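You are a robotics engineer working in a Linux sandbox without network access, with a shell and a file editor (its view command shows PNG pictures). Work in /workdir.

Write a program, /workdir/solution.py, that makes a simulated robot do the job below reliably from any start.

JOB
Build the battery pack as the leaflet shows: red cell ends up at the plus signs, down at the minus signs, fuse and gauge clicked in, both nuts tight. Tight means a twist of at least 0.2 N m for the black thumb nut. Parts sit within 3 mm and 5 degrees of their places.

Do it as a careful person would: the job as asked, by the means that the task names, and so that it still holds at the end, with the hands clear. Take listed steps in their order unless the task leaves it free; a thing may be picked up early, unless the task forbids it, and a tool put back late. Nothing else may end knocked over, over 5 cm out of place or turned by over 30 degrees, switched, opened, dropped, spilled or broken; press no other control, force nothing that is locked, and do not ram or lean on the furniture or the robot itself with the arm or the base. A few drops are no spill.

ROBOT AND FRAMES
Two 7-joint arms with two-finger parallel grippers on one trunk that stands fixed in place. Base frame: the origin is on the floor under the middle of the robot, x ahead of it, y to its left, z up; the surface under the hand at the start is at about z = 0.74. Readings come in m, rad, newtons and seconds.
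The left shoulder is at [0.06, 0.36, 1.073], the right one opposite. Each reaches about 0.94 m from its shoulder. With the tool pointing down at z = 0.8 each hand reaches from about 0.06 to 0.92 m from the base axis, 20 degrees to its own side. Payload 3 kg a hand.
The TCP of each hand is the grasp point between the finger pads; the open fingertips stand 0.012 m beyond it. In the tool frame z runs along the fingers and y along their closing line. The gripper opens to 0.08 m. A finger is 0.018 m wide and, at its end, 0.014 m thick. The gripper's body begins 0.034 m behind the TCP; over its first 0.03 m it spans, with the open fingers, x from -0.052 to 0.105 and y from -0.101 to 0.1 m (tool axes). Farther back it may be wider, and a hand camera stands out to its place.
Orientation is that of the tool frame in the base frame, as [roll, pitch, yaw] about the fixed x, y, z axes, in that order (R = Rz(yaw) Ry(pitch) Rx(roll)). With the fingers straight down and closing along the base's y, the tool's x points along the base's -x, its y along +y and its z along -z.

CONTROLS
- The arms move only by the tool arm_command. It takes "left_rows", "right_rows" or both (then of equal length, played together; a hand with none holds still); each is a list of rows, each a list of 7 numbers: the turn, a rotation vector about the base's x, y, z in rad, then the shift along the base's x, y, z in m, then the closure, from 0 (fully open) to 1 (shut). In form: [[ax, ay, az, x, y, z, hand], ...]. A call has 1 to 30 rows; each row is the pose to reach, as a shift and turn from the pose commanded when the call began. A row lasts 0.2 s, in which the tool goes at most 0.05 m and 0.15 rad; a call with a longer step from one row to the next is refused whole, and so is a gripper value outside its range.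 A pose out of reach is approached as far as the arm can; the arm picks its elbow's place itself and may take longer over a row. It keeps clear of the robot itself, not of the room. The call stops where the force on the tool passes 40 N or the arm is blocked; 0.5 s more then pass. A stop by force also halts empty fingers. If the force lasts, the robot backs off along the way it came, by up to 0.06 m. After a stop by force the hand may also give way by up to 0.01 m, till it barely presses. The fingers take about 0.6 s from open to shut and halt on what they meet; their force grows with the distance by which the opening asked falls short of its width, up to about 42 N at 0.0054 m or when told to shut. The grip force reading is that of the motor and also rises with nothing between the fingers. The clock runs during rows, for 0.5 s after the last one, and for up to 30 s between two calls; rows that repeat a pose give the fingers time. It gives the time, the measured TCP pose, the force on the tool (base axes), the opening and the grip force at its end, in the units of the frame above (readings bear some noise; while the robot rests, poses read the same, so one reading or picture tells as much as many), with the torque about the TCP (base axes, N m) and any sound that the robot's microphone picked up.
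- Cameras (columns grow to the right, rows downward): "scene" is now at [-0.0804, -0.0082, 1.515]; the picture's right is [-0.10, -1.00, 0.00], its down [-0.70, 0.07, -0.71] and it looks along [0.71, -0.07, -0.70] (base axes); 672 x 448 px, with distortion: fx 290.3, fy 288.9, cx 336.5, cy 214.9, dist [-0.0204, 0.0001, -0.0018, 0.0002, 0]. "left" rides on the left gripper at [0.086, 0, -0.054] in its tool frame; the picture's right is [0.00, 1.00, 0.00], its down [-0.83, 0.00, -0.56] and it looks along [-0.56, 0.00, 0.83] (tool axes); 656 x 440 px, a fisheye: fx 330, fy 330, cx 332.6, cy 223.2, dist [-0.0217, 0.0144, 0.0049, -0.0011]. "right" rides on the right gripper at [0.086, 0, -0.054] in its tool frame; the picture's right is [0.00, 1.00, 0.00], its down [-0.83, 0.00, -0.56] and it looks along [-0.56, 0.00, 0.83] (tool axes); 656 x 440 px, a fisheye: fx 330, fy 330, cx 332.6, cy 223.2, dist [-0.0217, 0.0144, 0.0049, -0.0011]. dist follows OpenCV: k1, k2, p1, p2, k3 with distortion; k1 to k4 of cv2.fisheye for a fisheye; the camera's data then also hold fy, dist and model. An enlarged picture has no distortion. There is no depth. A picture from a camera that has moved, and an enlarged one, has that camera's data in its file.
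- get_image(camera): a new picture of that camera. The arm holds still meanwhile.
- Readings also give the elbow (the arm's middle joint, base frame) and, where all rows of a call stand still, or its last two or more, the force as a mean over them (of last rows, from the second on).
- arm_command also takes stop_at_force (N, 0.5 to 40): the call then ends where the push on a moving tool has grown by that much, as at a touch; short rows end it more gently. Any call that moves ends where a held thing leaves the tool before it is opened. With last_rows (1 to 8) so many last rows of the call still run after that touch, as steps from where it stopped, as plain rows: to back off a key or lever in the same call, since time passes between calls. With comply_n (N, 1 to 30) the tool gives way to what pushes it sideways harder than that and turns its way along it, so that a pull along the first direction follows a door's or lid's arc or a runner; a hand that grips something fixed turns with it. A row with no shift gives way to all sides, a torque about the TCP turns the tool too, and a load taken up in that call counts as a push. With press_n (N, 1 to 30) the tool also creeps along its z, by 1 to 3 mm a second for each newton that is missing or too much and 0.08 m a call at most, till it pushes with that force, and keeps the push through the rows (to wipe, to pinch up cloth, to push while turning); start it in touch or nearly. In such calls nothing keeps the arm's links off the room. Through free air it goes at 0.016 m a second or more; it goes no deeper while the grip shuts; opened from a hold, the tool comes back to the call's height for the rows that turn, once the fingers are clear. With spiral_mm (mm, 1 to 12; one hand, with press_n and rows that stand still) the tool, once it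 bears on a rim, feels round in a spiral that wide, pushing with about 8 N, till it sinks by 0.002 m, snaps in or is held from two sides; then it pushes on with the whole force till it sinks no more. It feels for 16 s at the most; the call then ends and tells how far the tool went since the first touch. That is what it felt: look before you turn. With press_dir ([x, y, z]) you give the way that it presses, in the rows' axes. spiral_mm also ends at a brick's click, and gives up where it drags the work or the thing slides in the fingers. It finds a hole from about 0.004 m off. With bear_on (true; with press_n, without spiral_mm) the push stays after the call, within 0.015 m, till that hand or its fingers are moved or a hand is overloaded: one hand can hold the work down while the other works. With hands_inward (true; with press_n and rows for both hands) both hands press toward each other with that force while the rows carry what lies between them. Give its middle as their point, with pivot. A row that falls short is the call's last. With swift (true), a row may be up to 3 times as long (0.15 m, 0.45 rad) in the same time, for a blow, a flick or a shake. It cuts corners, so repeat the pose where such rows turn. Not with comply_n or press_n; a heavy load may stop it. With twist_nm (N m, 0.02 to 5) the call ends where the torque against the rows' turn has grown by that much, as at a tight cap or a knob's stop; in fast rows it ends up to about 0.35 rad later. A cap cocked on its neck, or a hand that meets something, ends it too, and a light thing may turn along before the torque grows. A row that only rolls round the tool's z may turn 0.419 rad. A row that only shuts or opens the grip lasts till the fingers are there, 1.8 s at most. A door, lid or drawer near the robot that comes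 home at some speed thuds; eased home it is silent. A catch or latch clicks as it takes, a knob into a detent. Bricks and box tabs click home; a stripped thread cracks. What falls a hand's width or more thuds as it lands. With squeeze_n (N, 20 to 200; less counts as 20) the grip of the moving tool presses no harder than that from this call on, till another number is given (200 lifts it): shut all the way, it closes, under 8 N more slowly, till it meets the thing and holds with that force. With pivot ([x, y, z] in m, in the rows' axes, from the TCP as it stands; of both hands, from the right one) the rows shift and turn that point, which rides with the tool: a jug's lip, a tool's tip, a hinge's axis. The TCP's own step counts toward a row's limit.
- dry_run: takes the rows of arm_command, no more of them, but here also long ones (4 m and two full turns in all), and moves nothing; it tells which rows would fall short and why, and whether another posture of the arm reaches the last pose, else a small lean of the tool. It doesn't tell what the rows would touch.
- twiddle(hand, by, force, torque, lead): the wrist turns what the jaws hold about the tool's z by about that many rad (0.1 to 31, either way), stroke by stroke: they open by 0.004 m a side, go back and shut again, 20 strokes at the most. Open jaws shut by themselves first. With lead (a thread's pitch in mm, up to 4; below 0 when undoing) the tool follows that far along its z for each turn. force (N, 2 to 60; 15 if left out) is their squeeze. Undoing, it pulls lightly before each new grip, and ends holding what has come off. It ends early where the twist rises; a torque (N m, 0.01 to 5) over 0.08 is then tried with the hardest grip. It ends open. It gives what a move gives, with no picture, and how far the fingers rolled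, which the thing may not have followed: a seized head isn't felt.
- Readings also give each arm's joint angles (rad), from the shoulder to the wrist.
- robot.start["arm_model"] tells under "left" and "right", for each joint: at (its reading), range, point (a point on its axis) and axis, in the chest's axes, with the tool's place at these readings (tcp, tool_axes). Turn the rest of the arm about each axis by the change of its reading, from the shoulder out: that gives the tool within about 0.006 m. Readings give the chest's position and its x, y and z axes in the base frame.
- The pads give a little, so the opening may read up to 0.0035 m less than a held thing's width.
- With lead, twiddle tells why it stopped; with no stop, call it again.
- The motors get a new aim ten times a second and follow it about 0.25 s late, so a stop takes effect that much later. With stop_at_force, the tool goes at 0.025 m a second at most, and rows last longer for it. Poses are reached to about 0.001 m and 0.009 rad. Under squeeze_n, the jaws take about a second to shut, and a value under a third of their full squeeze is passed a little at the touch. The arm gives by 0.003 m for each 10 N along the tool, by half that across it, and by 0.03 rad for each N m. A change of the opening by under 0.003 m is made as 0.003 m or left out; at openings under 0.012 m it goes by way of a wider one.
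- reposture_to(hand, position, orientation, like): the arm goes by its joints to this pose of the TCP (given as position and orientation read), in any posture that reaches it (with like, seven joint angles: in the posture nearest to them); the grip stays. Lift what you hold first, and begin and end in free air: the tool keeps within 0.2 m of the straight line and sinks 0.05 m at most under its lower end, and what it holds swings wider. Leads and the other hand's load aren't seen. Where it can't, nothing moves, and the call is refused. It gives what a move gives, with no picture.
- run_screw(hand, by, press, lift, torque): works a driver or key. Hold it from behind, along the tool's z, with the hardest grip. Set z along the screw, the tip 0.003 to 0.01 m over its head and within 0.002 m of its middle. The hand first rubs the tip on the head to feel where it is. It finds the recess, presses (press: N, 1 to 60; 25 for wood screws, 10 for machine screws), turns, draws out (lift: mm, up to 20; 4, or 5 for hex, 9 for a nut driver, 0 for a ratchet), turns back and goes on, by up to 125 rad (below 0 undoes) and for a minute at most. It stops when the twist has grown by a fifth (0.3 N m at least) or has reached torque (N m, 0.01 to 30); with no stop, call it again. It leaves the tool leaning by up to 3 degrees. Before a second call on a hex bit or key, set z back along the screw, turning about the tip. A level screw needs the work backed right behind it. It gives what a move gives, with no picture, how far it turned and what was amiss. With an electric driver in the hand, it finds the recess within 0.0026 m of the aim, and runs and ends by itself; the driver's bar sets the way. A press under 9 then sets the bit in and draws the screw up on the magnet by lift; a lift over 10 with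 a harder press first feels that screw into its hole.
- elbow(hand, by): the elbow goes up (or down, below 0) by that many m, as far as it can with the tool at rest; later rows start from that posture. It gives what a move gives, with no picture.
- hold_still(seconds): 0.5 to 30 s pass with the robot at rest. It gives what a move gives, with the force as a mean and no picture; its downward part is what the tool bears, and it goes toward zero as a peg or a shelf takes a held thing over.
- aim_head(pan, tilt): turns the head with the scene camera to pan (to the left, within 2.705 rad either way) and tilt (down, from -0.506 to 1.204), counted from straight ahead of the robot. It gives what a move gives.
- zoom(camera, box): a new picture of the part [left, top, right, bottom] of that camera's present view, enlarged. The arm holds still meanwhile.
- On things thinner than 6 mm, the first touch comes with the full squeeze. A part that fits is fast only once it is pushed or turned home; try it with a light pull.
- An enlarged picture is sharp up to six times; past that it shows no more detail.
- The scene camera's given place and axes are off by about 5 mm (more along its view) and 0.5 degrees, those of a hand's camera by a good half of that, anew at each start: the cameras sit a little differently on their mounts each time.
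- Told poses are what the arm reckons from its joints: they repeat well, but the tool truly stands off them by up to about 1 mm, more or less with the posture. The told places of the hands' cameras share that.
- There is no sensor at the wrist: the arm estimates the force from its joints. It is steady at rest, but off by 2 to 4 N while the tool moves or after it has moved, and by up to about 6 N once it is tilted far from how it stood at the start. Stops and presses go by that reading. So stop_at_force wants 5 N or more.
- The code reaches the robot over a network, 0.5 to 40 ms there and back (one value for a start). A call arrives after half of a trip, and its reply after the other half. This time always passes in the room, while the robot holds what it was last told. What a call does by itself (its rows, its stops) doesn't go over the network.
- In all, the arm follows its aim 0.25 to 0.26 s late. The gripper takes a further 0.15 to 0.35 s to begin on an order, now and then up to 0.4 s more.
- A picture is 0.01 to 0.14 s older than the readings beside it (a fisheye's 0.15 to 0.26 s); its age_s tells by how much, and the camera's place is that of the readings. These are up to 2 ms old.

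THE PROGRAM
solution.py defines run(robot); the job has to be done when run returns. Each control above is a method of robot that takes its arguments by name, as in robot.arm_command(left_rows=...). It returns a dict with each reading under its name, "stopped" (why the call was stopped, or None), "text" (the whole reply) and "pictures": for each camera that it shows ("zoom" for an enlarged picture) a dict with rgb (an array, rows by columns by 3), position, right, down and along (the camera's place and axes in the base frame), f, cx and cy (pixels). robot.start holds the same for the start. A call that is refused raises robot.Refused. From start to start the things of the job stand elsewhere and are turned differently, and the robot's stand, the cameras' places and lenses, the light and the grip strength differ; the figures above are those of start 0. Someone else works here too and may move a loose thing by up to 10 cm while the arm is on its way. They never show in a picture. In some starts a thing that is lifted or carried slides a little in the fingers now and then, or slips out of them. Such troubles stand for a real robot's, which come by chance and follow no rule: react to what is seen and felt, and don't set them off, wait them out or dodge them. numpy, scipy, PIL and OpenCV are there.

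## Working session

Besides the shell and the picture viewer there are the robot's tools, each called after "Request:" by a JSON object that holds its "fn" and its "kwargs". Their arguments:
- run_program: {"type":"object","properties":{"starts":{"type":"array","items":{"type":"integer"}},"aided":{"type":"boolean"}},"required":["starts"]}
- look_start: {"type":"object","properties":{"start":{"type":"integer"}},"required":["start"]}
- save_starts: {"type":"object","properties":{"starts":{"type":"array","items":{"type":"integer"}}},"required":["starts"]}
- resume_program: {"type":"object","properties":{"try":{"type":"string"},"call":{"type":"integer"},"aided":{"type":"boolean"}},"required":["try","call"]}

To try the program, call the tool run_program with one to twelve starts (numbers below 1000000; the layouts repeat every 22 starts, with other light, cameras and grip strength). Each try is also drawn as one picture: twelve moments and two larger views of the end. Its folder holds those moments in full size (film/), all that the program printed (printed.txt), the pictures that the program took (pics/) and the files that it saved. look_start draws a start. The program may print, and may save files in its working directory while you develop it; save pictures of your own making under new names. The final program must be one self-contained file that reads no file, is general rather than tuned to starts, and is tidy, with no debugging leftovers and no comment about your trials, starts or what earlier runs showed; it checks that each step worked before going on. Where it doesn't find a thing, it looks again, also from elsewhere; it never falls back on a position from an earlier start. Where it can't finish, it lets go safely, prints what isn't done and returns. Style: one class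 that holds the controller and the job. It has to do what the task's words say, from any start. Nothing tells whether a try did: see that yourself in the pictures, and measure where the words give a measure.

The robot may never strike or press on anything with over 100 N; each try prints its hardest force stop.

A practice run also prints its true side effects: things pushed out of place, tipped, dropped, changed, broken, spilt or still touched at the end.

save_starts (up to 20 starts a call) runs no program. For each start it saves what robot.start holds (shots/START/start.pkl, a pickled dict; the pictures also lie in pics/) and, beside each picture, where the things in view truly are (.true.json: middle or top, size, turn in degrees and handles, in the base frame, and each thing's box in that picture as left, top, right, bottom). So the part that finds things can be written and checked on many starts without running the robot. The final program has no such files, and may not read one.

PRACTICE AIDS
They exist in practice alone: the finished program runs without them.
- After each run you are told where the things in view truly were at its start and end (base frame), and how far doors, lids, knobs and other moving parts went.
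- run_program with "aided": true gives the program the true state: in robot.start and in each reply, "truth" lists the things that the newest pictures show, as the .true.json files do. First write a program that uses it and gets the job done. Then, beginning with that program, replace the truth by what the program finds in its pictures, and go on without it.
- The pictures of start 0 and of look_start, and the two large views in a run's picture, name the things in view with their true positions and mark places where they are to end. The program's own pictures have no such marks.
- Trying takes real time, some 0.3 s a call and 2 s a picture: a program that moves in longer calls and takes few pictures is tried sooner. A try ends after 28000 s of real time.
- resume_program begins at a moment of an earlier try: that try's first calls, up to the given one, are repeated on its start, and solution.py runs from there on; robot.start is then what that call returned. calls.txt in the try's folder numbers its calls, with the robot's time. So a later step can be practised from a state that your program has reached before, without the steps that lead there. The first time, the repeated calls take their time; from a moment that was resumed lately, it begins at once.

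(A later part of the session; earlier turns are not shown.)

```bash
cd /workdir && cat src/f_plan.py src/g_handle.py
```

```text
    # ------------------------------------------------------------ planning hops

    def handling(self, kind, grips, places, relief, rise=0.05, sweep=0):
        """What it costs to hold a part at each place, and the tool's pose there, by hand, place and grip.

        With sweep, the hand must be able to turn the part through that many degrees there."""
        tools = places[:, None, None] @ self.kinds[kind]["spins"] @ grips["frames"][:, None]
        cost = np.full((2,) + tools.shape[:3], np.inf)
        down = tools[..., 2, 2] < -0.55
        for side, hand in enumerate(self.SIDES):
            cost[side][down] = np.maximum(*(self.strain(hand, shifted(tools[down], up * Z)) for up in (0, rise)))
        some = np.isfinite(cost).any(0)
        openings = np.broadcast_to(grips["widths"][:, None] + PLAY, some.shape)
        cost[:, some] += self.crowding(relief, tools[some], openings[some])
        cost = ndimage.maximum_filter1d(cost, 1 + sweep * self.kinds[kind]["turns"] // 360, mode="wrap")
        place, grip = np.indices(tools.shape[:2])
        return cost.min(-1), tools[place, grip, cost.argmin(-1)]

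    def taking(self, part, grips, relief):
        """Like handling, where the part lies; what has failed before costs more."""
        cost, tools = self.handling(part["kind"], grips, part["place"][None], relief)
        for tool in part["failed"]:
            cost += 2 * np.exp(-np.linalg.norm(tools - tool, axis=(-2, -1)) / 0.3)
        return cost + grips["costs"], tools

    def clearings(self, kind, rests, relief):
        """Free places on the mat where a part can be set down, resting in one of these ways."""
        facts = self.kinds[kind]
        turns = self.holder @ spun(np.arange(0, 360 / facts["turns"], 30))
        level = np.uint8(abs(relief[0] - self.holder[2, 3]) < 1.5 * MM)
        spots = carry(self.holder, np.mgrid[-360:361:10, -170:121:10, 0:1].reshape(3, -1).T * MM)
        local = carry(inverse(self.holder), spots)
        spots = spots[(abs(local[:, 0]) > 0.13) | (local[:, 1] < -0.07)]
        room = self.height(cv2.distanceTransform(level, cv2.DIST_L2, 5), spots) * MM
        score = np.minimum(room, facts["radius"] + 0.04) - 0.12 * np.linalg.norm(spots[:, :2] - (0.62, 0), axis=1)
        chosen = []
        for _ in range(8):
            chosen.append(spots[score.argmax()])
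            score[np.linalg.norm(spots - chosen[-1], axis=1) < 0.06] = -1
        places = np.concatenate([
            pose(np.array(chosen)[:, None] - carry(rest, self.models[kind]["extent"])[:, 2].min() * Z,
                 (turns @ rest)[:, :3, :3]).reshape(-1, 4, 4) for rest in rests])
        on_mat = (self.height(self.floor, carry(places, facts["skin"])) > self.holder[2, 3] - 2 * MM).all(1)
        return places[on_mat & (self.gap(relief[14], places, facts["skin"]) > -1.5 * MM)]

    def nests(self, kind, relief):
        """Places in the foam blocks or the fuse's stand where a part stays upright, each with a cost."""
        if kind == "fuse":
            return [(self.spot(*FUSE_STAND) @ pose(-4 * MM * Z, turn(X * tilt * DEG)) @ pose(7 * MM * Z), abs(tilt) / 4)
                    for tilt in (0, 3, -3, 6, -6)]
        facts = self.kinds[kind]
        empty = [at for at in FOAMS if self.height(relief[14], self.spot(*at)[:3, 3]) < self.holder[2, 3] + 0.024]
        return [(self.spot(*at, z) @ turned @ rest, 0) for (z, rest), at, turned
                in product(facts.get("nests", ()), empty, spun(np.arange(0, 360 / facts["turns"], 30)))]

    def plan(self, part, goals, penalties=0.0, aside=None):
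        """The best next hop of a part on its way to one of the goals; None if there is no way.

        With aside, which tells the places that may be used, the hop ends on a stage in any case."""
        kind, facts, relief = part["kind"], self.kinds[part["kind"]], self.relief([part])
        grips = facts["grips"]
        first, takes = self.taking(part, grips, relief)
        rough = "rough" in facts and first.min() > 2 * HOP
        ends, puts = self.handling(kind, grips, goals, relief, *((0.03, STROKE) if kind == "nut" else (0.07, 0)))
        ends += np.reshape(penalties, (-1, 1)) + np.where(grips["weak"], np.inf, 0)
        purposes = ["goal"] * len(goals)
        if aside or (first + ends).min() > HOP:
            clearings = self.clearings(kind, facts.get("stands", facts["rests"]), relief)
            stages, prices = map(np.array, zip(*[(place, 0) for place in clearings] + self.nests(kind, relief)))
            nests = np.arange(len(stages)) >= len(clearings)
            stops, rests = self.handling(kind, grips, stages, relief)
            onward = np.full((len(stages), 1), np.inf)
            for _ in range(3):
                ending = np.concatenate([ends, stops + onward], 1).min(1, keepdims=True)
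                onward = (HOP + prices + (stops + grips["costs"] + ending).min((0, 2)))[:, None]
            if aside:
                onward = np.where(aside(stages)[:, None], np.minimum(onward, 30), np.inf)
            if rough:
                grips, onward[nests] = facts["snatches"], np.inf
                first, takes = self.taking(part, grips, relief)
                stops, rests = self.handling(kind, grips, stages, relief)
            direct = not (aside or rough)
            purposes = purposes * direct + ["nest" if nest else "stage" for nest in nests]
            ends = np.concatenate([ends] * direct + [stops + onward], 1)
            puts = np.concatenate([puts] * direct + [rests], 1)
        total = first + ends
        if not np.isfinite(total).any():
            return None
        side, place, grip = np.unravel_index(total.argmin(), total.shape)
        take, put = takes[side, 0, grip], puts[side, place, grip]
        return dict(part=part, hand=list(self.SIDES)[side], width=grips["widths"][grip], rough=rough, cost=total.min(),
                    take=take, place=put @ inverse(take) @ part["place"], purpose=purposes[place])


    # ------------------------------------------------------------ taking and placing

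    def lower(self, hand, goal, step=2.5 * MM, force=7):
        """Moves gently to a pose unless something is touched; returns how far above it the tool is then."""
        self.glide(hand, goal, step, stop_at_force=force)
        return self.tool(hand)[2, 3] - goal[2, 3]

    def press(self, hand, force, rows=3, **options):
        self.play(hand, [self.aim[hand]] * rows, press_n=force, press_dir=[0, 0, -1], **options)
        self.aim[hand] = shifted(self.aim[hand], -0.3 * MM * force * Z)

    def rise(self, hand, height):
        self.glide(hand, shifted(self.aim[hand], height * Z), 0.015, rest=2)
        self.settle(hand)

    def apart(self, kind, one, other):
        """How far two places of a part are from each other, in m and degrees, its symmetry aside."""
        turned = one @ self.kinds[kind]["spins"]
        angle = np.linalg.norm(turn_of(turned[:, :3, :3] @ other[:3, :3].T), axis=1).min()
        if kind in ("cell", "nut"):
            angle = np.arccos(np.clip(one[:3, 2] @ other[:3, 2], -1, 1))
        return np.linalg.norm(self.middle(kind, one) - self.middle(kind, other)), angle / DEG

    def forget(self, part):
        """Strikes out a part that is not where it was thought to be, and looks for it."""
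        self.parts = [other for other in self.parts if other is not part]
        self.seek(self.middle(part["kind"], part["place"]) * [1, 1, 0] + MAT_TOP * Z)

    def take(self, hop):
        """Looks at the part from just above and grips it; returns whether it is in the hand."""
        part, hand = hop["part"], hop["hand"]
        kind, opening = part["kind"], hop["width"] + PLAY
        grip = inverse(part["place"]) @ hop["take"]
        height = max(0.035, 0.014 - self.gap(self.relief()[5], hop["take"], self.finger_points(opening)))
        self.travel(hand, shifted(hop["take"], height * Z), opening)
        view = self.snap(hand, self.middle(kind, part["place"]), self.kinds[kind]["radius"] + 0.012)
        place, match = self.examine(kind, part["place"], [view], part, coloured=False)
        if match < 0.4:
            self.forget(part)
            return False
        moved, turned = self.apart(kind, place, part["place"])
        part["place"] = place
        if moved > 5 * MM or turned > 6:
            return False
        tool = place @ grip
        self.glide(hand, shifted(tool, height * Z))
        feel = 1.5 * MM * (kind == "fuse" and abs(place[2, 2]) < 0.5)
        self.lower(hand, shifted(tool, 4 * MM * Z), 4 * MM)
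        short = self.lower(hand, shifted(tool, -feel * Z), MM, 5)
        if short < 3.5 * MM + feel:
            if feel:
                self.glide(hand, shifted(self.tool(hand), 0.7 * MM * Z))
            offset = inverse(tool) @ self.tool(hand)
            self.set_jaws(hand, 0)
            least = max(2 * MM, hop["width"] * (0.4 if hop["rough"] else 1) - 4.5 * MM)
            if least < self.opening(hand) < hop["width"] + 2 * MM:
                self.held[hand] = (part, grip @ pose(offset[:3, 3] * [1, 0, 1], turn(turn_of(offset) * Y)))
                return True
            self.set_jaws(hand, opening)
        part["failed"].append(hop["take"])
        self.rise(hand, height)
        return False

    def check_grip(self, hand, view, rough):
        """Measures how the held part sits between the fingers."""
        part, grip = self.held[hand]
        model, tool = self.models[part["kind"]], view["tool"]
        others, expected = self.around(tool[:3, 3], part), tool @ inverse(grip)
        spread = (4, 2, 4, 10, 10, 15) if rough else (3, 1, 3, 1, 5, 1)
        best = (None, 0.0)
        for pitch, slide, aside in product((0, 12, -12, 25, -25), (0, -2, 2, 5, 10), (0, 2.5, -2.5)):
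            if best[1] < (0.5 if pitch else 0.7) and not (pitch and aside):
                guess = nudged(expected, spreads((aside, 0, slide, 0, pitch, 0)), tool)
                place, share = self.fit(model, guess, [view], others, spread, 3, tool)
                change = inverse(place) @ expected
                share -= 0.3 * np.linalg.norm(turn_of(change)) + 15 * np.linalg.norm(change[:3, 3]) * (not rough)
                best = max(best, (place, share), key=lambda found: found[1])
        if best[1] < 0.3 or self.opening(hand) < 2 * MM:
            raise RuntimeError(f"the {part['kind']} is not held as it should be")
        self.held[hand] = (part, inverse(best[0]) @ tool)

    def hover(self, hand, place, aside=0.0, rough=False):
        """Takes the held part to just above all that stands round a place, and checks the grip there.

        Returns a picture of both, and the height."""
        part, grip = self.held[hand]
        facts, relief = self.kinds[part["kind"]], self.relief([part])
        height = max(0.0, -self.gap(relief[14], place, facts["skin"])) + 0.009
        over = shifted(place, height * Z - aside * self.holder[:3, 1])
        self.travel(hand, over @ grip)
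        middle = (self.middle(part["kind"], over) + place[:3, 3]) / 2
        view = self.snap(hand, middle, facts["radius"] + 0.02 + height / 3)
        self.check_grip(hand, view, rough)
        return view, height

    def drift(self, hand, view, support, near):
        """The small motion that takes a support (model, place) to where the picture shows it."""
        part, grip = self.held[hand]
        others = [item for item in self.around(near, part) if item[0] is not support[0]]
        others.append((self.models[part["kind"]], view["tool"] @ inverse(grip)))
        place, share = self.fit(*support, [view], others, (1.5, 1.5, 1, 0.2, 0.2, 0.4), 3, pose(near))
        return place @ inverse(support[1]) if share > 0.35 else pose()

    def let_go(self, hand, opening):
        if self.held[hand]:
            part, grip = self.held[hand]
            part["place"], self.held[hand] = self.tool(hand) @ inverse(grip), None
        self.set_jaws(hand, opening)

    def set_down(self, hand, place, rough):
        """Lowers the held part until it touches the mat at a place."""
        view, height = self.hover(hand, place, rough=rough)
        tool = shifted(view["tool"], -height * Z) if rough else place @ self.held[hand][1]
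        self.glide(hand, shifted(tool, height * Z), 0.02, rest=1)
        self.lower(hand, shifted(tool, -4 * MM * Z), 1.5 * MM, 5)

    def park(self, hand):
        """Sets the held part down on a free spot of the mat, as it hangs in the fingers, and lets go."""
        part, grip = self.held[hand]
        relief, hanging = self.relief([part]), inverse(self.holder) @ self.tool(hand) @ inverse(grip)
        rests = spun(np.arange(0, 360, 360 / min(12, self.kinds[part["kind"]]["turns"]))) @ pose(axes=hanging[:3, :3])
        tools = self.clearings(part["kind"], rests, relief) @ grip
        tools = np.concatenate([shifted(tools, lift * MM * Z) for lift in (3, 8, 16)])
        cost = (self.strain(hand, shifted(tools, 0.04 * Z)) + self.strain(hand, tools) + 300 * tools[:, 2, 3]
                + self.crowding(relief, tools, np.full(len(tools), self.opening(hand) + PLAY)))
        if not np.isfinite(cost).any():
            raise RuntimeError(f"there is no room to set the {part['kind']} down")
        self.travel(hand, shifted(tools[cost.argmin()], 0.03 * Z))
        self.lower(hand, shifted(tools[cost.argmin()], -0.02 * Z), 2 * MM, 5)
        self.let_go(hand, self.opening(hand) + PLAY)

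    def put(self, hand, place, support):
        """Lowers the held part to a place on or in its support (model, place), feeling for it if need be."""
        kind = self.held[hand][0]["kind"]
        for _ in range(4):
            view, height = self.hover(hand, place, 0.055 * (self.kinds[kind]["radius"] > 0.05))
            tool = self.drift(hand, view, support, place[:3, 3]) @ place @ self.held[hand][1]
            self.glide(hand, shifted(tool, height * Z), 0.02, rest=1)
            self.settle(hand)
            for _ in range(3):
                if self.lower(hand, tool, 1.2 * MM if kind == "gauge" else 2.5 * MM) < 2 * MM:
                    return
                before = self.tool(hand)
                self.press(hand, 8, spiral_mm=3)
                if self.tool(hand)[2, 3] < tool[2, 3] + 2 * MM:
                    return
                if before[2, 3] - self.tool(hand)[2, 3] < 3 * MM:
                    break
                tool[:2, 3] = self.tool(hand)[:2, 3]
        raise RuntimeError(f"the {kind} does not go in")
```

```bash
cd /workdir && cat src/h_plug.py src/i_job.py src/z_run.py
```

```text
    # ------------------------------------------------------------ plugging in

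    def distance(self, hand, tools):
        """How near a hand comes to the other one at each of these poses."""
        other = self.OTHER[hand]
        points = np.vstack([self.finger_points(0.08), self.finger_points(0.0), self.palm_skin])[::3]
        tree = cKDTree(carry(self.tool(other), points))
        return tree.query(carry(tools, points), distance_upper_bound=0.2)[0].min(1)

    def insight(self, model, place, view, others):
        """How firmly a view fixes a model's shifts (by mm) and turns (by degrees), as an information matrix."""
        line = self.outline(model, place, view, others)
        slopes = np.stack([((self.pixels(view, carry(nudged(place, change), line["point"])) - line["pixel"])
                            * line["normal"]).sum(1) for change in np.diag(spreads(np.ones(6)))], 1)
        return slopes.T @ (slopes * line["weight"][:, None])

    def watch(self, hand, seat):
        """Brings the free hand to where its camera adds most to the view of the hand that holds a plug."""
        other, (part, grip), view = self.OTHER[hand], self.held[hand], self.snap(hand, seat[:3, 3], 0.03)
        model, place, relief = self.models[part["kind"]], view["tool"] @ inverse(grip), self.relief([part])
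        others = self.around(seat[:3, 3], part, 0.12)
        known = self.insight(model, place, view, others) + np.diag([1, 1, 1, 0.1, 0.1, 0.1])
        tips = np.array([[1, 0, 0, 0, -0.12, 0], [0, 1, 0, 0.12, 0, 0], [0, 0, 0, 0, 0, 0.12]])
        options = []
        for distance in (0.2, 0.27, 0.35):
            tools, costs = self.viewpoints(other, seat[:3, 3], distance, relief, 48)
            tools, costs = tools[np.isfinite(costs)], costs[np.isfinite(costs)]
            for tool, cost, gap in zip(tools, costs, self.distance(other, tools)):
                if gap > 0.05:
                    eye = dict(view, pose=self.eye(other, tool), f=2000, centre=np.zeros(2))
                    eye["centre"] = 328 - self.pixels(eye, seat[:3, 3])
                    doubt = np.linalg.inv(known + self.insight(model, place, eye, others))
                    slots = self.outline(self.models["socket"], seat, eye, others + [(model, place)])
                    options.append((0.15 * cost + 0.5 * np.log(np.trace(tips @ doubt @ tips.T)) - slots["seen"], tool))
        for _, tool in sorted(options, key=lambda option: option[0])[:20]:
            poses = self.route(other, tool, relief, 0.08)
            if poses and self.distance(other, np.array(poses)).min() > 0.04:
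                self.closure[other] = 0.0
                self.play(other, poses + [tool] * 2)
                return True
        return False

    def line_up(self, hand, base, socket, hands):
        """Measures the held plug and the thing it goes into with these hands' cameras.

        Returns the tool's pose at which the plug is home."""
        part, grip = self.held[hand]
        model, tool, about = self.models[part["kind"]], self.tool(hand), pose((base["place"] @ socket)[:3, 3])
        views = [self.snap(eye, about[:3, 3] + 6 * MM * Z, 0.028) for eye in hands]
        plug = tool @ inverse(grip)

        def scene(values):
            sights = []
            for view in views:
                error = nudged(pose(), values[12:] * (view["hand"] != hand), about)
                below = (self.models[base["kind"]], error @ nudged(base["place"], values[:6], about))
                above = (model, error @ nudged(plug, values[6:12]))
                fingers = [(screen, error @ where) for screen, where in views[0]["screens"]]
                sights += [(*below, view, [above, self.item(self.the("holder"))] + fingers), (*above, view, [below] + fingers)]
            return sights

        spread = spreads((1, 1, 1, 0.5, 0.5, 0.5, 1, 1, 1, 3, 3, 3, 1.5, 1.5, 1.5, 0.2, 0.2, 0.2))
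        values, share = self.adjust(scene, spread, np.array([3, 2, 1.4, 1, 0.6, 0.4, 0.4]) * MM)
        if share > 0.4:
            self.held[hand] = (part, inverse(nudged(plug, values[6:12])) @ tool)
            base["place"] = nudged(base["place"], values[:6], about)
        return base["place"] @ socket @ self.held[hand][1]

    def feed(self, hand, home, start, firmly):
        """Steps the tool straight down toward home; firmly, until the plug snaps in. Returns whether it is in.

        The board rocks if the push strays toward its front, so the arm's sideways give is made good at each step."""
        give = 0.15 * MM * (Z + home[:3, 2] * home[2, 2]) * [1, 1, 0]
        unloaded, trim = self.force(hand)[2], (self.aim[hand] - home)[:3, 3] * [1, 1, 0]
        height, load, off, free = start, 0.0, self.tool(hand)[:3, 3] - home[:3, 3], start
        while load < (24 if firmly else 4) and height > (-22 if firmly else -0.5) * MM:
            trim += 0.5 * (0.4 * MM * self.holder[:3, 1] * (firmly and load > 3) - off) * [1, 1, 0]
            if self.play(hand, [shifted(home, trim + height * Z - give * max(0, load - 2))] * 2) or self.now.get("heard"):
                break
            load, off = self.force(hand)[2] - unloaded, self.tool(hand)[:3, 3] - home[:3, 3]
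            height -= (0.8 if load < 5 else 1.3) * MM
            free = off[2] if load < 5.5 else free
            if load > 14 and free - off[2] < 0.5 * MM:
                break
        return "snap" in str(self.now.get("heard")) if firmly else self.tool(hand)[2, 3] < home[2, 3] + 1.5 * MM

    def plug(self, hand, base, socket):
        """Puts the held plug into the board or the stand, at the place socket in that thing's frame."""
        kind, firmly = self.held[hand][0]["kind"], base["kind"] == "board"
        clear = (10 if firmly else 7) * MM
        self.hover(hand, base["place"] @ socket)
        self.glide(hand, shifted(self.line_up(hand, base, socket, [hand]), (clear + 2 * MM) * Z), 0.01, rest=2)
        hands = [hand] + [self.OTHER[hand]] * self.watch(hand, base["place"] @ socket)
        for _ in range(4):
            for _ in range(2):
                home = self.line_up(hand, base, socket, hands)
                self.glide(hand, shifted(home, clear * Z), 5 * MM, rest=2)
                self.settle(hand)
            if self.feed(hand, home, clear - 0.8 * MM, firmly):
                return
            self.glide(hand, shifted(home, clear * Z), 2 * MM, rest=2)
        raise RuntimeError(f"the {kind} does not go into the {base['kind']}")

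    # ------------------------------------------------------------ screwing on

    def screw_on(self, hand, place, opening):
        """Sets the held nut on its post and turns it about that, stroke by stroke, until it is tight."""
        arc = np.linspace(0, STROKE, 17)
        view, height = self.hover(hand, place @ spun(STROKE / 2))
        place = self.drift(hand, view, self.item(self.the("holder")), place[:3, 3]) @ place
        tools = place @ spun(STROKE / 2 - arc) @ self.held[hand][1]
        self.glide(hand, shifted(tools[0], height * Z), 0.02, rest=1)
        self.settle(hand)
        if self.lower(hand, shifted(tools[0], -4 * MM * Z), MM, 5) < 1.5 * MM:
            raise RuntimeError("the nut has missed its post")
        tools = shifted(tools, (self.tool(hand)[2, 3] - tools[0, 2, 3] - 0.8 * MM) * Z)
        turned, twists = 0.0, [0.3, 0.42, 0.42, 0.24]
        for stroke in range(32):
            poses = shifted(tools, -np.outer(np.minimum((turned + arc) / 360, THREAD - 1), MM * Z))
            tight = "torque" in str(self.play(hand, poses[1:], twist_nm=twists[0]))
            reached = np.linalg.norm(poses - self.tool(hand), axis=(1, 2)).argmin()
            turned += arc[reached]
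            self.let_go(hand, opening)
            if turned > 360 * (THREAD - 1.5) and (tight or twists[0] > 0.4 or stroke == 24 and twists[1:]):
                del twists[0]
            if not twists:
                return
            self.play(hand, poses[reached::-1])
            self.set_jaws(hand, 0)
            if self.opening(hand) < 0.02:
                break
        self.set_jaws(hand, opening)
        raise RuntimeError("the nut does not get tight")

    # ------------------------------------------------------------ the job

    def steps(self, base):
        """The leaflet's steps as (name, kind, seats), for a holder that stands at base."""
        return [(name, kind, [(self.holder if kind == "holder" else base) @ pose(np.append(at, SEATS[kind]) * MM) @ stand
                              for at in places]) for name, kind, places, stand in STEPS]

    def loose(self, kind, seat):
        return [part for part in self.parts if part["kind"] == kind and not part["built"]
                and (kind != "cell" or part["place"][2, 2] * seat[2, 2] > -0.5)]

    def vacant(self, kind, seats):
        return [seat for seat in seats if not any(
            part["built"] and part["kind"] == kind and np.linalg.norm(part["place"][:2, 3] - seat[:2, 3]) < 0.008
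            for part in self.parts)]

    def goals(self, kind, seats):
        """The places over these seats at which a part may be let go, with their costs."""
        lifts = np.array(self.kinds[kind].get("lifts", [0])) * MM
        return (np.array([shifted(seat, lift * Z) for seat in seats for lift in lifts]),
                np.tile(lifts - lifts[0], len(seats)) / 0.01)

    def next_hop(self, kind, seats):
        """The best hop that brings a loose part of this kind nearer to one of the seats, or clears its way."""
        parts = self.loose(kind, seats[0])
        hops = list(filter(None, (self.plan(part, *self.goals(kind, seats)) for part in parts)))
        return min(hops or filter(None, map(self.unblock, parts)), key=lambda hop: hop["cost"], default=None)

    def move_aside(self, part, aside=lambda places: np.ones(len(places), bool)):
        """The best hop of a part to a free place, among those that aside allows."""
        seats = [seat for _, kind, seats in self.steps(self.holder) if kind == part["kind"] for seat in seats]
        return self.plan(part, *self.goals(part["kind"], seats), aside)

    def access(self, part, without=(), extra=()):
        """The least cost of taking a part in any way, and the tool's pose for that."""
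        facts, relief = self.kinds[part["kind"]], self.relief([part, *without], extra)
        options = [self.taking(part, facts[name], relief) for name in ("grips", "snatches") if name in facts]
        return min(((cost.min(), tools.reshape(-1, 4, 4)[cost.argmin()]) for cost, tools in options),
                   key=lambda option: option[0])

    def unblock(self, part):
        """A hop that takes a neighbour out of the way of the hand that is to take this part; None if none does."""
        empty = sum(other["built"] for other in self.parts) == 1
        others = [other for other in self.parts
                  if other is not part and (not other["built"] or empty and other["kind"] == "holder")]
        for other in sorted(others, key=lambda other: np.linalg.norm((other["place"] - part["place"])[:2, 3]))[:4]:
            cost, tool = self.access(part, [other])
            if cost < min(self.access(part)[0] - 1, 100):
                hand = cKDTree(carry(tool, np.vstack([self.finger_points(0.04), self.palm_skin])))
                points = self.kinds[other["kind"]]["skin"]
                hop = self.move_aside(other, lambda places: hand.query(carry(places, points))[0].min(1) > 0.035)
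                if hop:
                    return hop
        return None

    def make_room(self):
        """Moves the parts that the growing pack would put out of reach, while the holder can still give way."""
        kinds, pack = [], []
        for _, kind, seats in self.steps(self.holder):
            for _ in range(6):
                gone = [part for part in self.parts if part["kind"] in kinds]
                shut_in = [part for part in self.loose(kind, seats[0]) if kind not in ("holder", "cell")
                           and self.access(part, gone, pack)[0] > min(self.access(part)[0] + HOP, 100)]
                hop = shut_in and (self.move_aside(shut_in[0]) or self.unblock(shut_in[0]))
                if not hop:
                    break
                self.perform(hop)
            kinds.append(kind)
            pack += [(self.models[kind], seat) for seat in seats]

    def deliver(self, hop):
        """Brings the held part to the hop's place, by the means that suit it."""
        hand, place, kind, holder = hop["hand"], hop["place"], hop["part"]["kind"], self.the("holder")
        if hop["purpose"] == "stage" or kind == "holder":
            self.set_down(hand, place, hop["rough"])
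        elif hop["purpose"] == "nest" and kind == "fuse":
            stand = dict(kind="stand", place=self.spot(*FUSE_STAND))
            self.plug(hand, stand, inverse(stand["place"]) @ place)
        elif hop["purpose"] == "nest":
            self.put(hand, place, min(self.scenery, key=lambda item: np.linalg.norm((item[1] - place)[:2, 3])))
        elif kind == "nut":
            self.screw_on(hand, place, hop["width"] + PLAY)
        elif kind in SOCKETS:
            self.plug(hand, self.the("board"), inverse(holder["place"] @ pose(SEATS["board"] * MM * Z)) @ place)
        elif kind == "link":
            self.put(hand, place, (self.models["frame"], holder["place"] @ pose(SEATS["frame"] * MM * Z)))
        else:
            self.put(hand, place, self.item(holder))

    def resting(self, hop, seats):
        """Where a part should come to rest when it is let go at the end of a hop."""
        kind, place = hop["part"]["kind"], hop["place"]
        if hop["purpose"] == "goal":
            seat = min(seats, key=lambda seat: np.linalg.norm((seat - place)[:2, 3]))
            return pose(seat[:3, 3], place[:3, :3])
        return self.spot(*FUSE_STAND) if hop["purpose"] == "nest" and kind == "fuse" else place

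    def locate(self, part, place, views):
        """Fits a part that has just been let go near this place; returns where it is and how well that matches."""
        kind, loosely = part["kind"], len(views) > 1
        spread = (2, 2, 3 if loosely else 0.4, 2 + 3 * loosely, 2 + 3 * loosely, 0.01 if kind == "cell" else 4)
        guesses = [place] + [part["place"]] * loosely
        if kind == "nut":
            guesses = [guess @ turned for guess in guesses for turned in spun([0, 10, 20])]
        others = self.around(place[:3, 3], part)
        return max((self.fit(self.models[kind], guess, views, others, spread, finest=0.6 if kind == "nut" else 0.3)
                    for guess in guesses), key=lambda finding: finding[1])

    def review(self, hop, seats, delivered):
        """Looks at how the part has come to lie; it counts as built only if it is seen in its seat."""
        part, kind = hop["part"], hop["part"]["kind"]
        place = self.resting(hop, seats) if delivered else part["place"]
        middle, radius = self.middle(kind, place), self.kinds[kind]["radius"] + 0.012
        found, match = self.locate(part, place, [self.snap(hop["hand"], middle, radius)])
        if match < 0.45 or not self.sits(kind, found, place):
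            views = [self.look(middle, radius, 0.2, (0.45, side, -1)) for side in (0.55, -0.55)]
            found, match = self.locate(part, place, list(filter(None, views))) if any(views) else (found, match)
        if match < 0.4:
            self.forget(part)
        else:
            part.update(place=found, built=delivered and hop["purpose"] == "goal" and self.sits(kind, found, place))

    def sits(self, kind, place, seat):
        moved, turned = self.apart(kind, place, seat)
        return moved < 1.6 * MM and turned < 1.5 if kind == "holder" else moved < 2.5 * MM and turned < 4

    def perform(self, hop, seats=()):
        """Carries out a hop. After a mishap the part is set down, or looked for, and left for a new try."""
        hand, taken, delivered = hop["hand"], False, False
        try:
            taken = self.take(hop)
            if taken:
                hop["part"]["built"] = False
                self.deliver(hop)
                self.let_go(hand, hop["width"] + PLAY)
                delivered = True
        except RuntimeError as mishap:
            print(mishap)
            hop["part"]["failed"].append(hop["take"])
            if self.held[hand]:
                self.hold_on(hand)
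        if taken:
            self.retire(self.OTHER[hand])
            self.rise(hand, 0.045)
            self.review(hop, seats, delivered)

    def hold_on(self, hand):
        """Empties a hand after a mishap: what it still holds is set down on the mat."""
        try:
            self.play(hand, [self.aim[hand]] * 4)
            if self.opening(hand) > 2 * MM:
                self.park(hand)
        except RuntimeError:
            self.play(hand, [self.aim[hand]] * 4)
            if self.opening(hand) > 2 * MM:
                raise
        self.let_go(hand, self.opening(hand) + 0.03 * bool(self.held[hand]))

    def carry_out(self, step):
        """Fills the seats of one of the leaflet's steps."""
        name, kind, seats = self.steps(self.the("holder")["place"])[step]
        for _ in range(6 + 4 * len(seats)):
            if not self.vacant(kind, seats):
                return
            hop = self.next_hop(kind, self.vacant(kind, seats))
            if hop is None:
                raise RuntimeError(f"there is no way to fit the {name}")
            self.perform(hop, seats)
        if self.vacant(kind, seats):
            raise RuntimeError(f"too many tries at the {name}")

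    def build(self):
        """Does the whole job, and tells what is left undone if it can't."""
        step = 0
        try:
            self.survey()
            self.make_room()
            for step in range(len(STEPS)):
                self.carry_out(step)
            print("The pack is built.")
        except (RuntimeError, self.robot.Refused) as trouble:
            print(f"Stopped: {trouble}. Not done: {', '.join(name for name, *_ in STEPS[step:])}.")
        for hand in self.SIDES:
            try:
                if self.held[hand]:
                    self.hold_on(hand)
                self.retire(hand)
            except (RuntimeError, self.robot.Refused) as trouble:
                print(f"The {hand} hand could not be cleared: {trouble}.")


def run(robot):
    PackBuilder(robot).build()
```

```bash
cd /workdir && cat dev_tail.py full.py build.py ed.py st.py off.py q1.py q6.py
```

```text
import pickle, os, time, sys, traceback
np.set_printoptions(precision=1, suppress=True, linewidth=170)
def lean_of(t): return int(round(np.linalg.norm(swing_and_yaw(t)[0]) / DEG))
class Dev(PackBuilder):
    count = 0
    KEEP = ('holder', 'skew', 'mount', 'parts', 'held', 'aim', 'closure', 'arrivals', 'leaflet', 'mat_colour', 'count', 'lens')
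    def __init__(self, robot, state=None):
        global print
        print = lambda *a, p=print: (self.out.write('PRINT ' + ' '.join(map(str, a)) + '\n'), p(f'[{self.count}]', *a))
        self.out = open('log.txt', 'w'); self.fits = []; self.views = []; self.t0 = time.time(); self.quiet = 0
        if state:
            S = pickle.load(open(state, 'rb')); start = robot.start
            robot.start = dict(start, pictures=S['lens'])
        super().__init__(robot)
        if state:
            self.__dict__.update(S); self.lay_out()
            if 'holder' in self.missing(): self.parts.insert(0, dict(kind='holder', place=self.holder, built=True, failed=[]))
    def save(self, why=''):
        pickle.dump({k: getattr(self, k) for k in self.KEEP}, open(f'state{self.count}.pkl', 'wb')); self.say('STATE', self.count, why)
    def say(self, *a, loud=False):
        t = ' '.join(f'{x:.2f}' if isinstance(x, (float, np.floating)) else str(x) for x in a)
        self.out.write(f"[{self.count} {self.now['time']:.0f}s] {t}\n"); self.out.flush()
        if loud: print(t)
    def loc(self, p):
        q = inverse(self.holder) @ p
        return f"{q[:3, 3] * 1e3} tilt {np.degrees(np.arccos(min(1, abs(q[2, 2])))):.1f} yaw {np.degrees(np.arctan2(q[1, 0], q[0, 0])):.1f}"
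    def call(self, control, **arguments):
        reply = super().call(control, **arguments)
        self.count += 1
        extra = {k: v for k, v in reply.items() if k not in ('text', 'pictures', 'truth', 'time', 'stopped') and not k.startswith(('left', 'right', 'chest', 'head')) and v}
        extra.pop('stop', 0); extra = {k: v for k, v in extra.items() if not k.startswith(('stop', 'the left tool', 'the right tool'))}
        if reply.get('stopped') and 'stop_at_force' not in arguments or extra: self.say('  reply:', str(reply.get('stopped')).split('): ')[-1].split(';')[0][:120], str(extra)[:300])
        self.last = reply
        if control in ('elbow', 'reposture_to'): h = arguments['hand']; self.say('  ' + control, h, self.swivel(h) / DEG, np.array(self.now[h + '_joint angles']), 'tool moved', np.linalg.norm((self.tool(h) - self.aim[h])[:3, 3]) * 1e3)
        return reply
    def view_of(self, hand, picture):
        v = super().view_of(hand, picture); v['number'] = self.count + 0; v['age'] = picture.get('age_s', 0); v['width'] = self.opening(hand)
        self.views.append({k: x for k, x in v.items() if k not in ('log', 'screens')})
        return v
    def fit(self, model, place, views, others=(), *a, **k):
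        r = super().fit(model, place, views, others, *a, **k)
        if not self.quiet:
            name = lambda m: next((n for n, x in self.models.items() if x is m), None)
            self.fits.append(dict(view=[v['number'] for v in views], kind=name(model), start=place, place=r[0], share=r[1], others=[(name(m), p) for m, p in others if name(m)]))
            d = r[0] @ inverse(place)
            if not self.mute: self.say('    fit', name(model), 'v', *[v['number'] for v in views], r[1], 'moved', (r[0][:3, 3] - place[:3, 3]) * 1e3, turn_of(d) / DEG)
        return r
    def hush(name):
        def f(self, *a, **k):
            self.quiet += 1
            try: return getattr(PackBuilder, name)(self, *a, **k)
            finally: self.quiet -= 1
        return f
    scan, calibrate, find_leaflet, find_holder = map(hush, ('scan', 'calibrate', 'find_leaflet', 'find_holder'))
    def study(self, kind, place, *a):
        r = super().study(kind, place, *a); self.say('  study', kind, self.loc(r[0]), r[1]); return r
    def forget(self, part):
        self.say('FORGET', part['kind'], self.loc(part['place']), loud=True); super().forget(part)
        self.say('  now', self.parts[-1]['kind'], self.loc(self.parts[-1]['place']), 'missing', self.missing(), loud=True)
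    def lower(self, hand, goal, *a, **k):
        r = super().lower(hand, goal, *a, **k)
        self.say('  lower', 'STOP' if self.last['stopped'] else '', 'short', r * 1e3, 'xy', (self.tool(hand) - goal)[:2, 3] * 1e3, 'F', np.array(self.now[hand + '_ft_force'])); return r
    def press(self, hand, force, *a, **k):
        t = self.tool(hand); r = super().press(hand, force, *a, **k)
        self.say('  press', force, k, 'moved', (self.tool(hand) - t)[:3, 3] * 1e3, 'F', np.array(self.now[hand + '_ft_force'])); return r
    def set_jaws(self, hand, o):
        super().set_jaws(hand, o); self.screwing or self.say('  jaws', o * 1e3, '->', self.opening(hand) * 1e3)
    def perform(self, hop, *a):
        self.save()
        self.say('HOP', hop['part']['kind'], hop['hand'], hop['purpose'], 'rough' * int(hop['rough']), 'cost', hop['cost'], 'lean', lean_of(hop['take']), lean_of(hop['place'] @ inverse(hop['part']['place']) @ hop['take']), 'from', self.loc(hop['part']['place']), 'real', int(time.time() - self.t0))
        r = super().perform(hop, *a)
        self.say('  ended', self.loc(hop['part']['place']), 'built' * bool(hop['part']['built'])); return r
    def adjust(self, scene, spread, *a, **k):
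        r = super().adjust(scene, spread, *a, **k)
        if len(spread) == 18: self.lined = scene(r[0]), r[0], r[1]
        return r
    def line_up(self, hand, base, k, hands):
        r = super().line_up(hand, base, k, hands); sights, values, share = self.lined
        name = lambda m: next((n for n, x in self.models.items() if x is m), None)
        for m, p, v, o in sights:
            self.fits.append(dict(view=[v['number']], kind=name(m), start=p, place=p, share=share, others=[(name(m), p) for m, p in o if name(m)]))
        q = inverse(base['place'] @ k) @ self.tool(hand) @ inverse(self.held[hand][1]) @ pose(-6.9 * MM * Z)
        self.say('  line_up', share, 'tip', q[:3, 3] * 1e3, turn_of(q) / DEG, 'values', values / spreads(np.ones(18))); return r
    feeding = film = None
    def feed(self, hand, home, *a):
        self.feeding = home; self.trace = []
        try: r = super().feed(hand, home, *a)
        finally: self.feeding = None; self.say('  fed', ' '.join(self.trace))
        self.say('  feed ->', r); return r
    def play(self, hand, poses, **k):
        r = super().play(hand, poses, **k)
        if self.screwing is not None and 'twist_nm' in k:
            f = self.force(hand); self.screwing.append(f"{self.now[hand + '_ft_torque'][2]:.2f}({np.hypot(*f[:2]):.0f},{f[2]:.0f})" + (f"!{np.linalg.norm(turn_of(inverse(poses[0]) @ self.tool(hand))) / DEG:.0f}" if r else ''))
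        if self.feeding is not None:
            H = self.holder[:3, :3].T; o = H @ (self.tool(hand) - self.feeding)[:3, 3] * 1e3; f = H @ self.force(hand)
            self.trace.append(f'{o[2]:.1f}:{f[2]:.0f}({o[0]:.1f},{o[1]:.1f}|{f[0]:.0f},{f[1]:.0f})')
            if self.film and f[2] > self.film:
                keep = self.now; self.film = f[2] + 4; [self.snap(h, self.feeding[:3, 3] - 0.012 * Z, 0.028) for h in self.SIDES]; self.now = keep; self.trace.append(f'<{self.count}>')
        return r
    def check_grip(self, hand, *a):
        g = self.held[hand][1]; n = len(self.fits); self.mute = 1
        try: super().check_grip(hand, *a)
        finally:
            self.mute = 0; d = inverse(self.held[hand][1]) @ inverse(inverse(g))
            self.say('  grip', self.held[hand][0]['kind'], 'v', a[0]['number'], 'best', max(f['share'] for f in self.fits[n:]), 'n', len(self.fits) - n, 'moved', (inverse(self.held[hand][1]) - inverse(g))[:3, 3] * 1e3, turn_of(d) / DEG)
    mute = 0
    def locate(self, part, place, views):
        self.mute = 1; r = super().locate(part, place, views); self.mute = 0
        self.say('  locate v', *[v['number'] for v in views], r[1], self.loc(r[0]), 'off', self.apart(part['kind'], r[0], place)[0] * 1e3); return r
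    def screw_on(self, *a):
        self.screwing = []
        try: super().screw_on(*a)
        finally: self.say('  strokes', ' '.join(self.screwing)); self.screwing = None
    screwing = None
    def park(self, hand):
        self.say('PARK', loud=True); super().park(hand)
    def dump(self):
        keep = {k: v for k, v in self.__dict__.items() if k in ('holder', 'skew', 'mount', 'parts', 'views', 'fits', 'held')}
        pickle.dump(keep, open('dump.pkl', 'wb'))
def run(robot):
    b = Dev(robot)
    try:
        b.build()
    except Exception:
        print(traceback.format_exc()[-1200:])
    b.save('end'); b.dump(); print('real', int(time.time() - b.t0), 'sim', int(b.now['time']), 'calls', b.count)
import sys,glob
s=''.join(open(f).read() for f in sorted(glob.glob('/workdir/src/[a-y]_*.py')))
if len(sys.argv)>1: s+=open('/workdir/dev_tail.py').read()+open('/workdir/'+sys.argv[1]).read()+''.join('\n'+a for a in sys.argv[2:])+'\n'
else: s+=open('/workdir/src/z_run.py').read()
open('/workdir/solution.py','w').write(s)
def sub(f,a,b,n=1):
    f=f if '/' in f or '.' in f else __import__('glob').glob(f'/workdir/src/{f}_*.py')[0]
    s=open(f).read(); assert a in s,(f,a); open(f,'w').write(s.replace(a,b,n))
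def cut(f,a,z,b):
    """replace from a up to (not including) z"""
    f=f if '/' in f or '.' in f else __import__('glob').glob(f'/workdir/src/{f}_*.py')[0]
    s=open(f).read(); i=s.index(a); j=s.index(z,i+1) if z else len(s); open(f,'w').write(s[:i]+b+s[j:])
exec(open('off.py').read())
def load(run,n=None):
    import glob,re
    ns=sorted(int(re.findall(r'state(\d+)',f)[0]) for f in glob.glob(f'runs/{run}/state*.pkl'))
    n=ns[-1] if n is None else ns[0] if n==0 else n
    S=pickle.load(open(f'runs/{run}/state{n}.pkl','rb'));b.__dict__.update(S);b.lay_out();return n
def lean(t): return int(round(np.linalg.norm(swing_and_yaw(t)[0])/DEG))
def loc(p):
    q=inverse(b.holder)@p;return f"{(q[:3,3]*1e3).round(1)} tilt {np.degrees(np.arccos(min(1,abs(q[2,2])))):.1f} yaw {np.degrees(np.arctan2(q[1,0],q[0,0])):.1f}"
def show():
    for p in b.parts:
        if not p['built']: print(p['kind'],loc(p['place']))
def why(part,name='grips',without=()):
    g=b.kinds[part['kind']][name];rel=b.relief([part,*without]);T=(part['place']@b.kinds[part['kind']]['spins'][:,None]@g['frames']).reshape(-1,4,4);W=np.tile(g['widths'],b.kinds[part['kind']]['turns'])+PLAY
    k=T[:,2,2]<-.55;T,W=T[k],W[k]
    for h in b.SIDES:
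        s=np.maximum(b.strain(h,T),b.strain(h,shifted(T,.05*Z)));ok=np.isfinite(s)
        f=b.gap(rel[1],T[ok],b.finger_points(W[ok]))*1e3;p=b.gap(rel[5],T[ok],b.palm_skin)*1e3
        o=np.argsort(-np.minimum(f,p))[:8]
        print(h,name,'reach',ok.sum(),'of',len(T),[f"L{lean(T[ok][i])} s{s[ok][i]:.1f} f{f[i]:.1f} p{p[i]:.1f}" for i in o])
import pickle,json,glob,time,sys
from PIL import Image
from lg import sheet
exec(''.join(open(f).read() for f in sorted(glob.glob('/workdir/src/[a-y]_*.py'))))
np.set_printoptions(precision=2,suppress=True,linewidth=170)
class R0: start=pickle.load(open('/workdir/shots/0/start.pkl','rb'))
b=PackBuilder(R0)
def loadrun(d):
    d=glob.glob('/workdir/runs/*'+d)[0] if not d.startswith('/') else d
    D=pickle.load(open(d+'/dump.pkl','rb'));D['dir']=d
    D['pics']=[(f[:-4]+'png',json.load(open(f))) for f in sorted(glob.glob(d+'/pics/*_zoom.json'))]
    return D
def getview(D,v):
    if isinstance(v,int): v=min(D['views'],key=lambda w:abs(w['number']-v))
    f=min(D['pics'],key=lambda p:np.linalg.norm(p[1]['position']-v['told'][:3,3])*1e3+abs(p[1]['f']-v['f'])+abs(p[1]['cx']-v['centre'][0])+abs(p[1]['cy']-v['centre'][1])+100*abs(p[1].get('age_s',0)-v.get('age',0)))[0]
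    rgb=np.array(Image.open(f).convert('RGB'))
    fingers=[(b.finger,v['tool']@side@pose(Y*v['width']/2)) for side in spun([0,180])]
    return dict(v,rgb=rgb,log=np.log(rgb.astype(np.float32)+12),screens=fingers+[(b.palm,v['tool'])])
def overlay(view,items,s=1,crop=True,text=''):
    im=cv2.resize((255*(view['rgb']/255.)**.75).astype(np.uint8),None,fx=s,fy=s,interpolation=cv2.INTER_CUBIC);U=[]
    for m,p,*o in items:
        l=b.outline(b.models[m] if isinstance(m,str) else m,p,view,*o)
        if len(l['point'])==0: continue
        b.seek_edges(view,l,2.5);U.append(l['pixel'])
        for u,f in zip(l['pixel'],l['found']):
            cv2.circle(im,tuple(np.round(((u+.5)*s-.5)*16).astype(int)),14,(0,255,0) if abs(f).min()<1.2 else (255,0,255),-1,cv2.LINE_AA,4)
    if crop and U:
        U=np.vstack(U)*s;c=(U.min(0)+U.max(0))/2;h=(U.max(0)-U.min(0)).max()/2+25
        im=cv2.getRectSubPix(im,(int(2*h),int(2*h)),tuple(map(float,c)))
    if text: cv2.putText(im,text,(4,int(im.shape[0]*.06)),0,im.shape[0]/600,(255,255,0),1+im.shape[0]//500)
    return im
def show(p): return f"{p[:3,3]*1e3} {turn_of(p)/DEG}"

def recal(D):
    """redo the calibration offline; returns the survey views"""
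    b.holder=D['holder'];b.skew={h:pose() for h in b.SIDES};b.leaflet=(b.models['foam'],pose());out=[]
    for hand in('right','left'):
        it=iter([v for v in D['views'][1:] if v['hand']==hand and 'tag' not in v][:4])
        def lf(*a):
            v=getview(D,next(it));v['pose']=v['told'];return v
        b.look_from=lf;b.calibrate(hand);out.append(f"{hand} {show(b.holder)} skew {show(b.skew[hand])}")
    V=[getview(D,v) for v in D['views'] if 'tag' in v]
    for v in V: v['pose']=v['told']@b.skew[v['hand']]
    return V,out
__name__='x';exec(open('o7.py').read())
def world(s):
    setup(s);W=pickle.load(open(f'v/world{s}.pkl','rb'));b.leaflet=(b.models['leaflet'],W['leaflet']);b.lay_out()
    b.parts=[p for p in W['parts'] if p['kind']!='gauge']
    for t in truth(s):
        k,p=truepose(t)
        if k=='gauge' or (k=='cell' and all(np.linalg.norm(q['place'][:3,3]-p[:3,3])>.01 for q in b.parts)): b.parts.append(dict(kind=k,place=p,built=False))
    if 'gauge' in b.missing(): b.parts+=[p for p in W['parts'] if p['kind']=='gauge']
    for p in b.parts: p['failed']=[]
    b.parts.insert(0,dict(kind='holder',place=b.holder,built=True,failed=[]))
def lean(t): return int(round(np.linalg.norm(swing_and_yaw(t)[0])/DEG))
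def perform(h,seats=()):
    h['put']=h['place']@inverse(h['part']['place'])@h['take'];kind=h['part']['kind']
    if kind!='cell' or h['cost']>2 or h['purpose']!='goal': out.append(f"{kind[:3]}{h['hand'][0].upper()}{lean(h['take'])}/{lean(h['put'])}{'~'*int(h['rough'])}{'' if h['purpose']=='goal' else '>'+h['purpose'][0]}({h['cost']:.1f})")
    h['part'].update(place=b.resting(h,seats),built=h['purpose']=='goal')
b.perform=perform
for s in map(int,sys.argv[1:]):
    world(s);t=time.time();out=[];b.make_room();out.append(f'|{time.time()-t:.0f}s|')
    for step in range(len(STEPS)):
        try: b.carry_out(step)
        except RuntimeError as e:
            out.append(f'FAIL {e}');_,kind,seats=b.steps(b.holder)[step]
            for p,q in zip(b.loose(kind,seats[0]),b.vacant(kind,seats)): p.update(place=q,built=True)
    print(s,round(time.time()-t),'s',' '.join(out),flush=True)
exec(open('st.py').read())
ims=[]
for s,n,vs,pt in ((0,158,(177,179,181),(.638,.042,.757)),(2,61,(78,80,82),(.664,.21,.789)),(7,145,(163,165,167),(.566,.046,.757)),(9,74,(91,93,95),(.646,.308,.772)),(10,47,(65,67,69),(.716,.248,.757))):
    D=loadrun(f'035_start{s}');load(f'035_start{s}',n)
    L=open(f'runs/035_start{s}/log.txt').read().split('\n');l=[l for l in L if l.startswith(f'[{n} ') and 'HOP' in l][0]
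    xy=np.array(l.split('from [')[1].split(']')[0].split(),float)
    b.parts=[p for p in b.parts if np.linalg.norm((inverse(b.holder)@p['place'])[:3,3]*1e3-xy)>3]
    V=[getview(D,k) for k in vs[1:]];t=time.time()
    G=b.tumbles('cell',np.array(pt)+[.01,-.008,0],V);t1=time.time()
    R=[b.examine('cell',g,V,reach=6) for g in G];p,m=max(R,key=lambda r:r[1])
    print(s,[round(r[1],2) for r in R],(p[:3,3]-pt)*1e3,loc(p),round(t1-t,1),round(time.time()-t1,1))
    for v in V: ims.append(overlay(v,[('cell',p,b.around(p[:3,3]))],2,text=f'{s} {m:.2f}'))
sheet(ims,'v/a.png',4,320)
```

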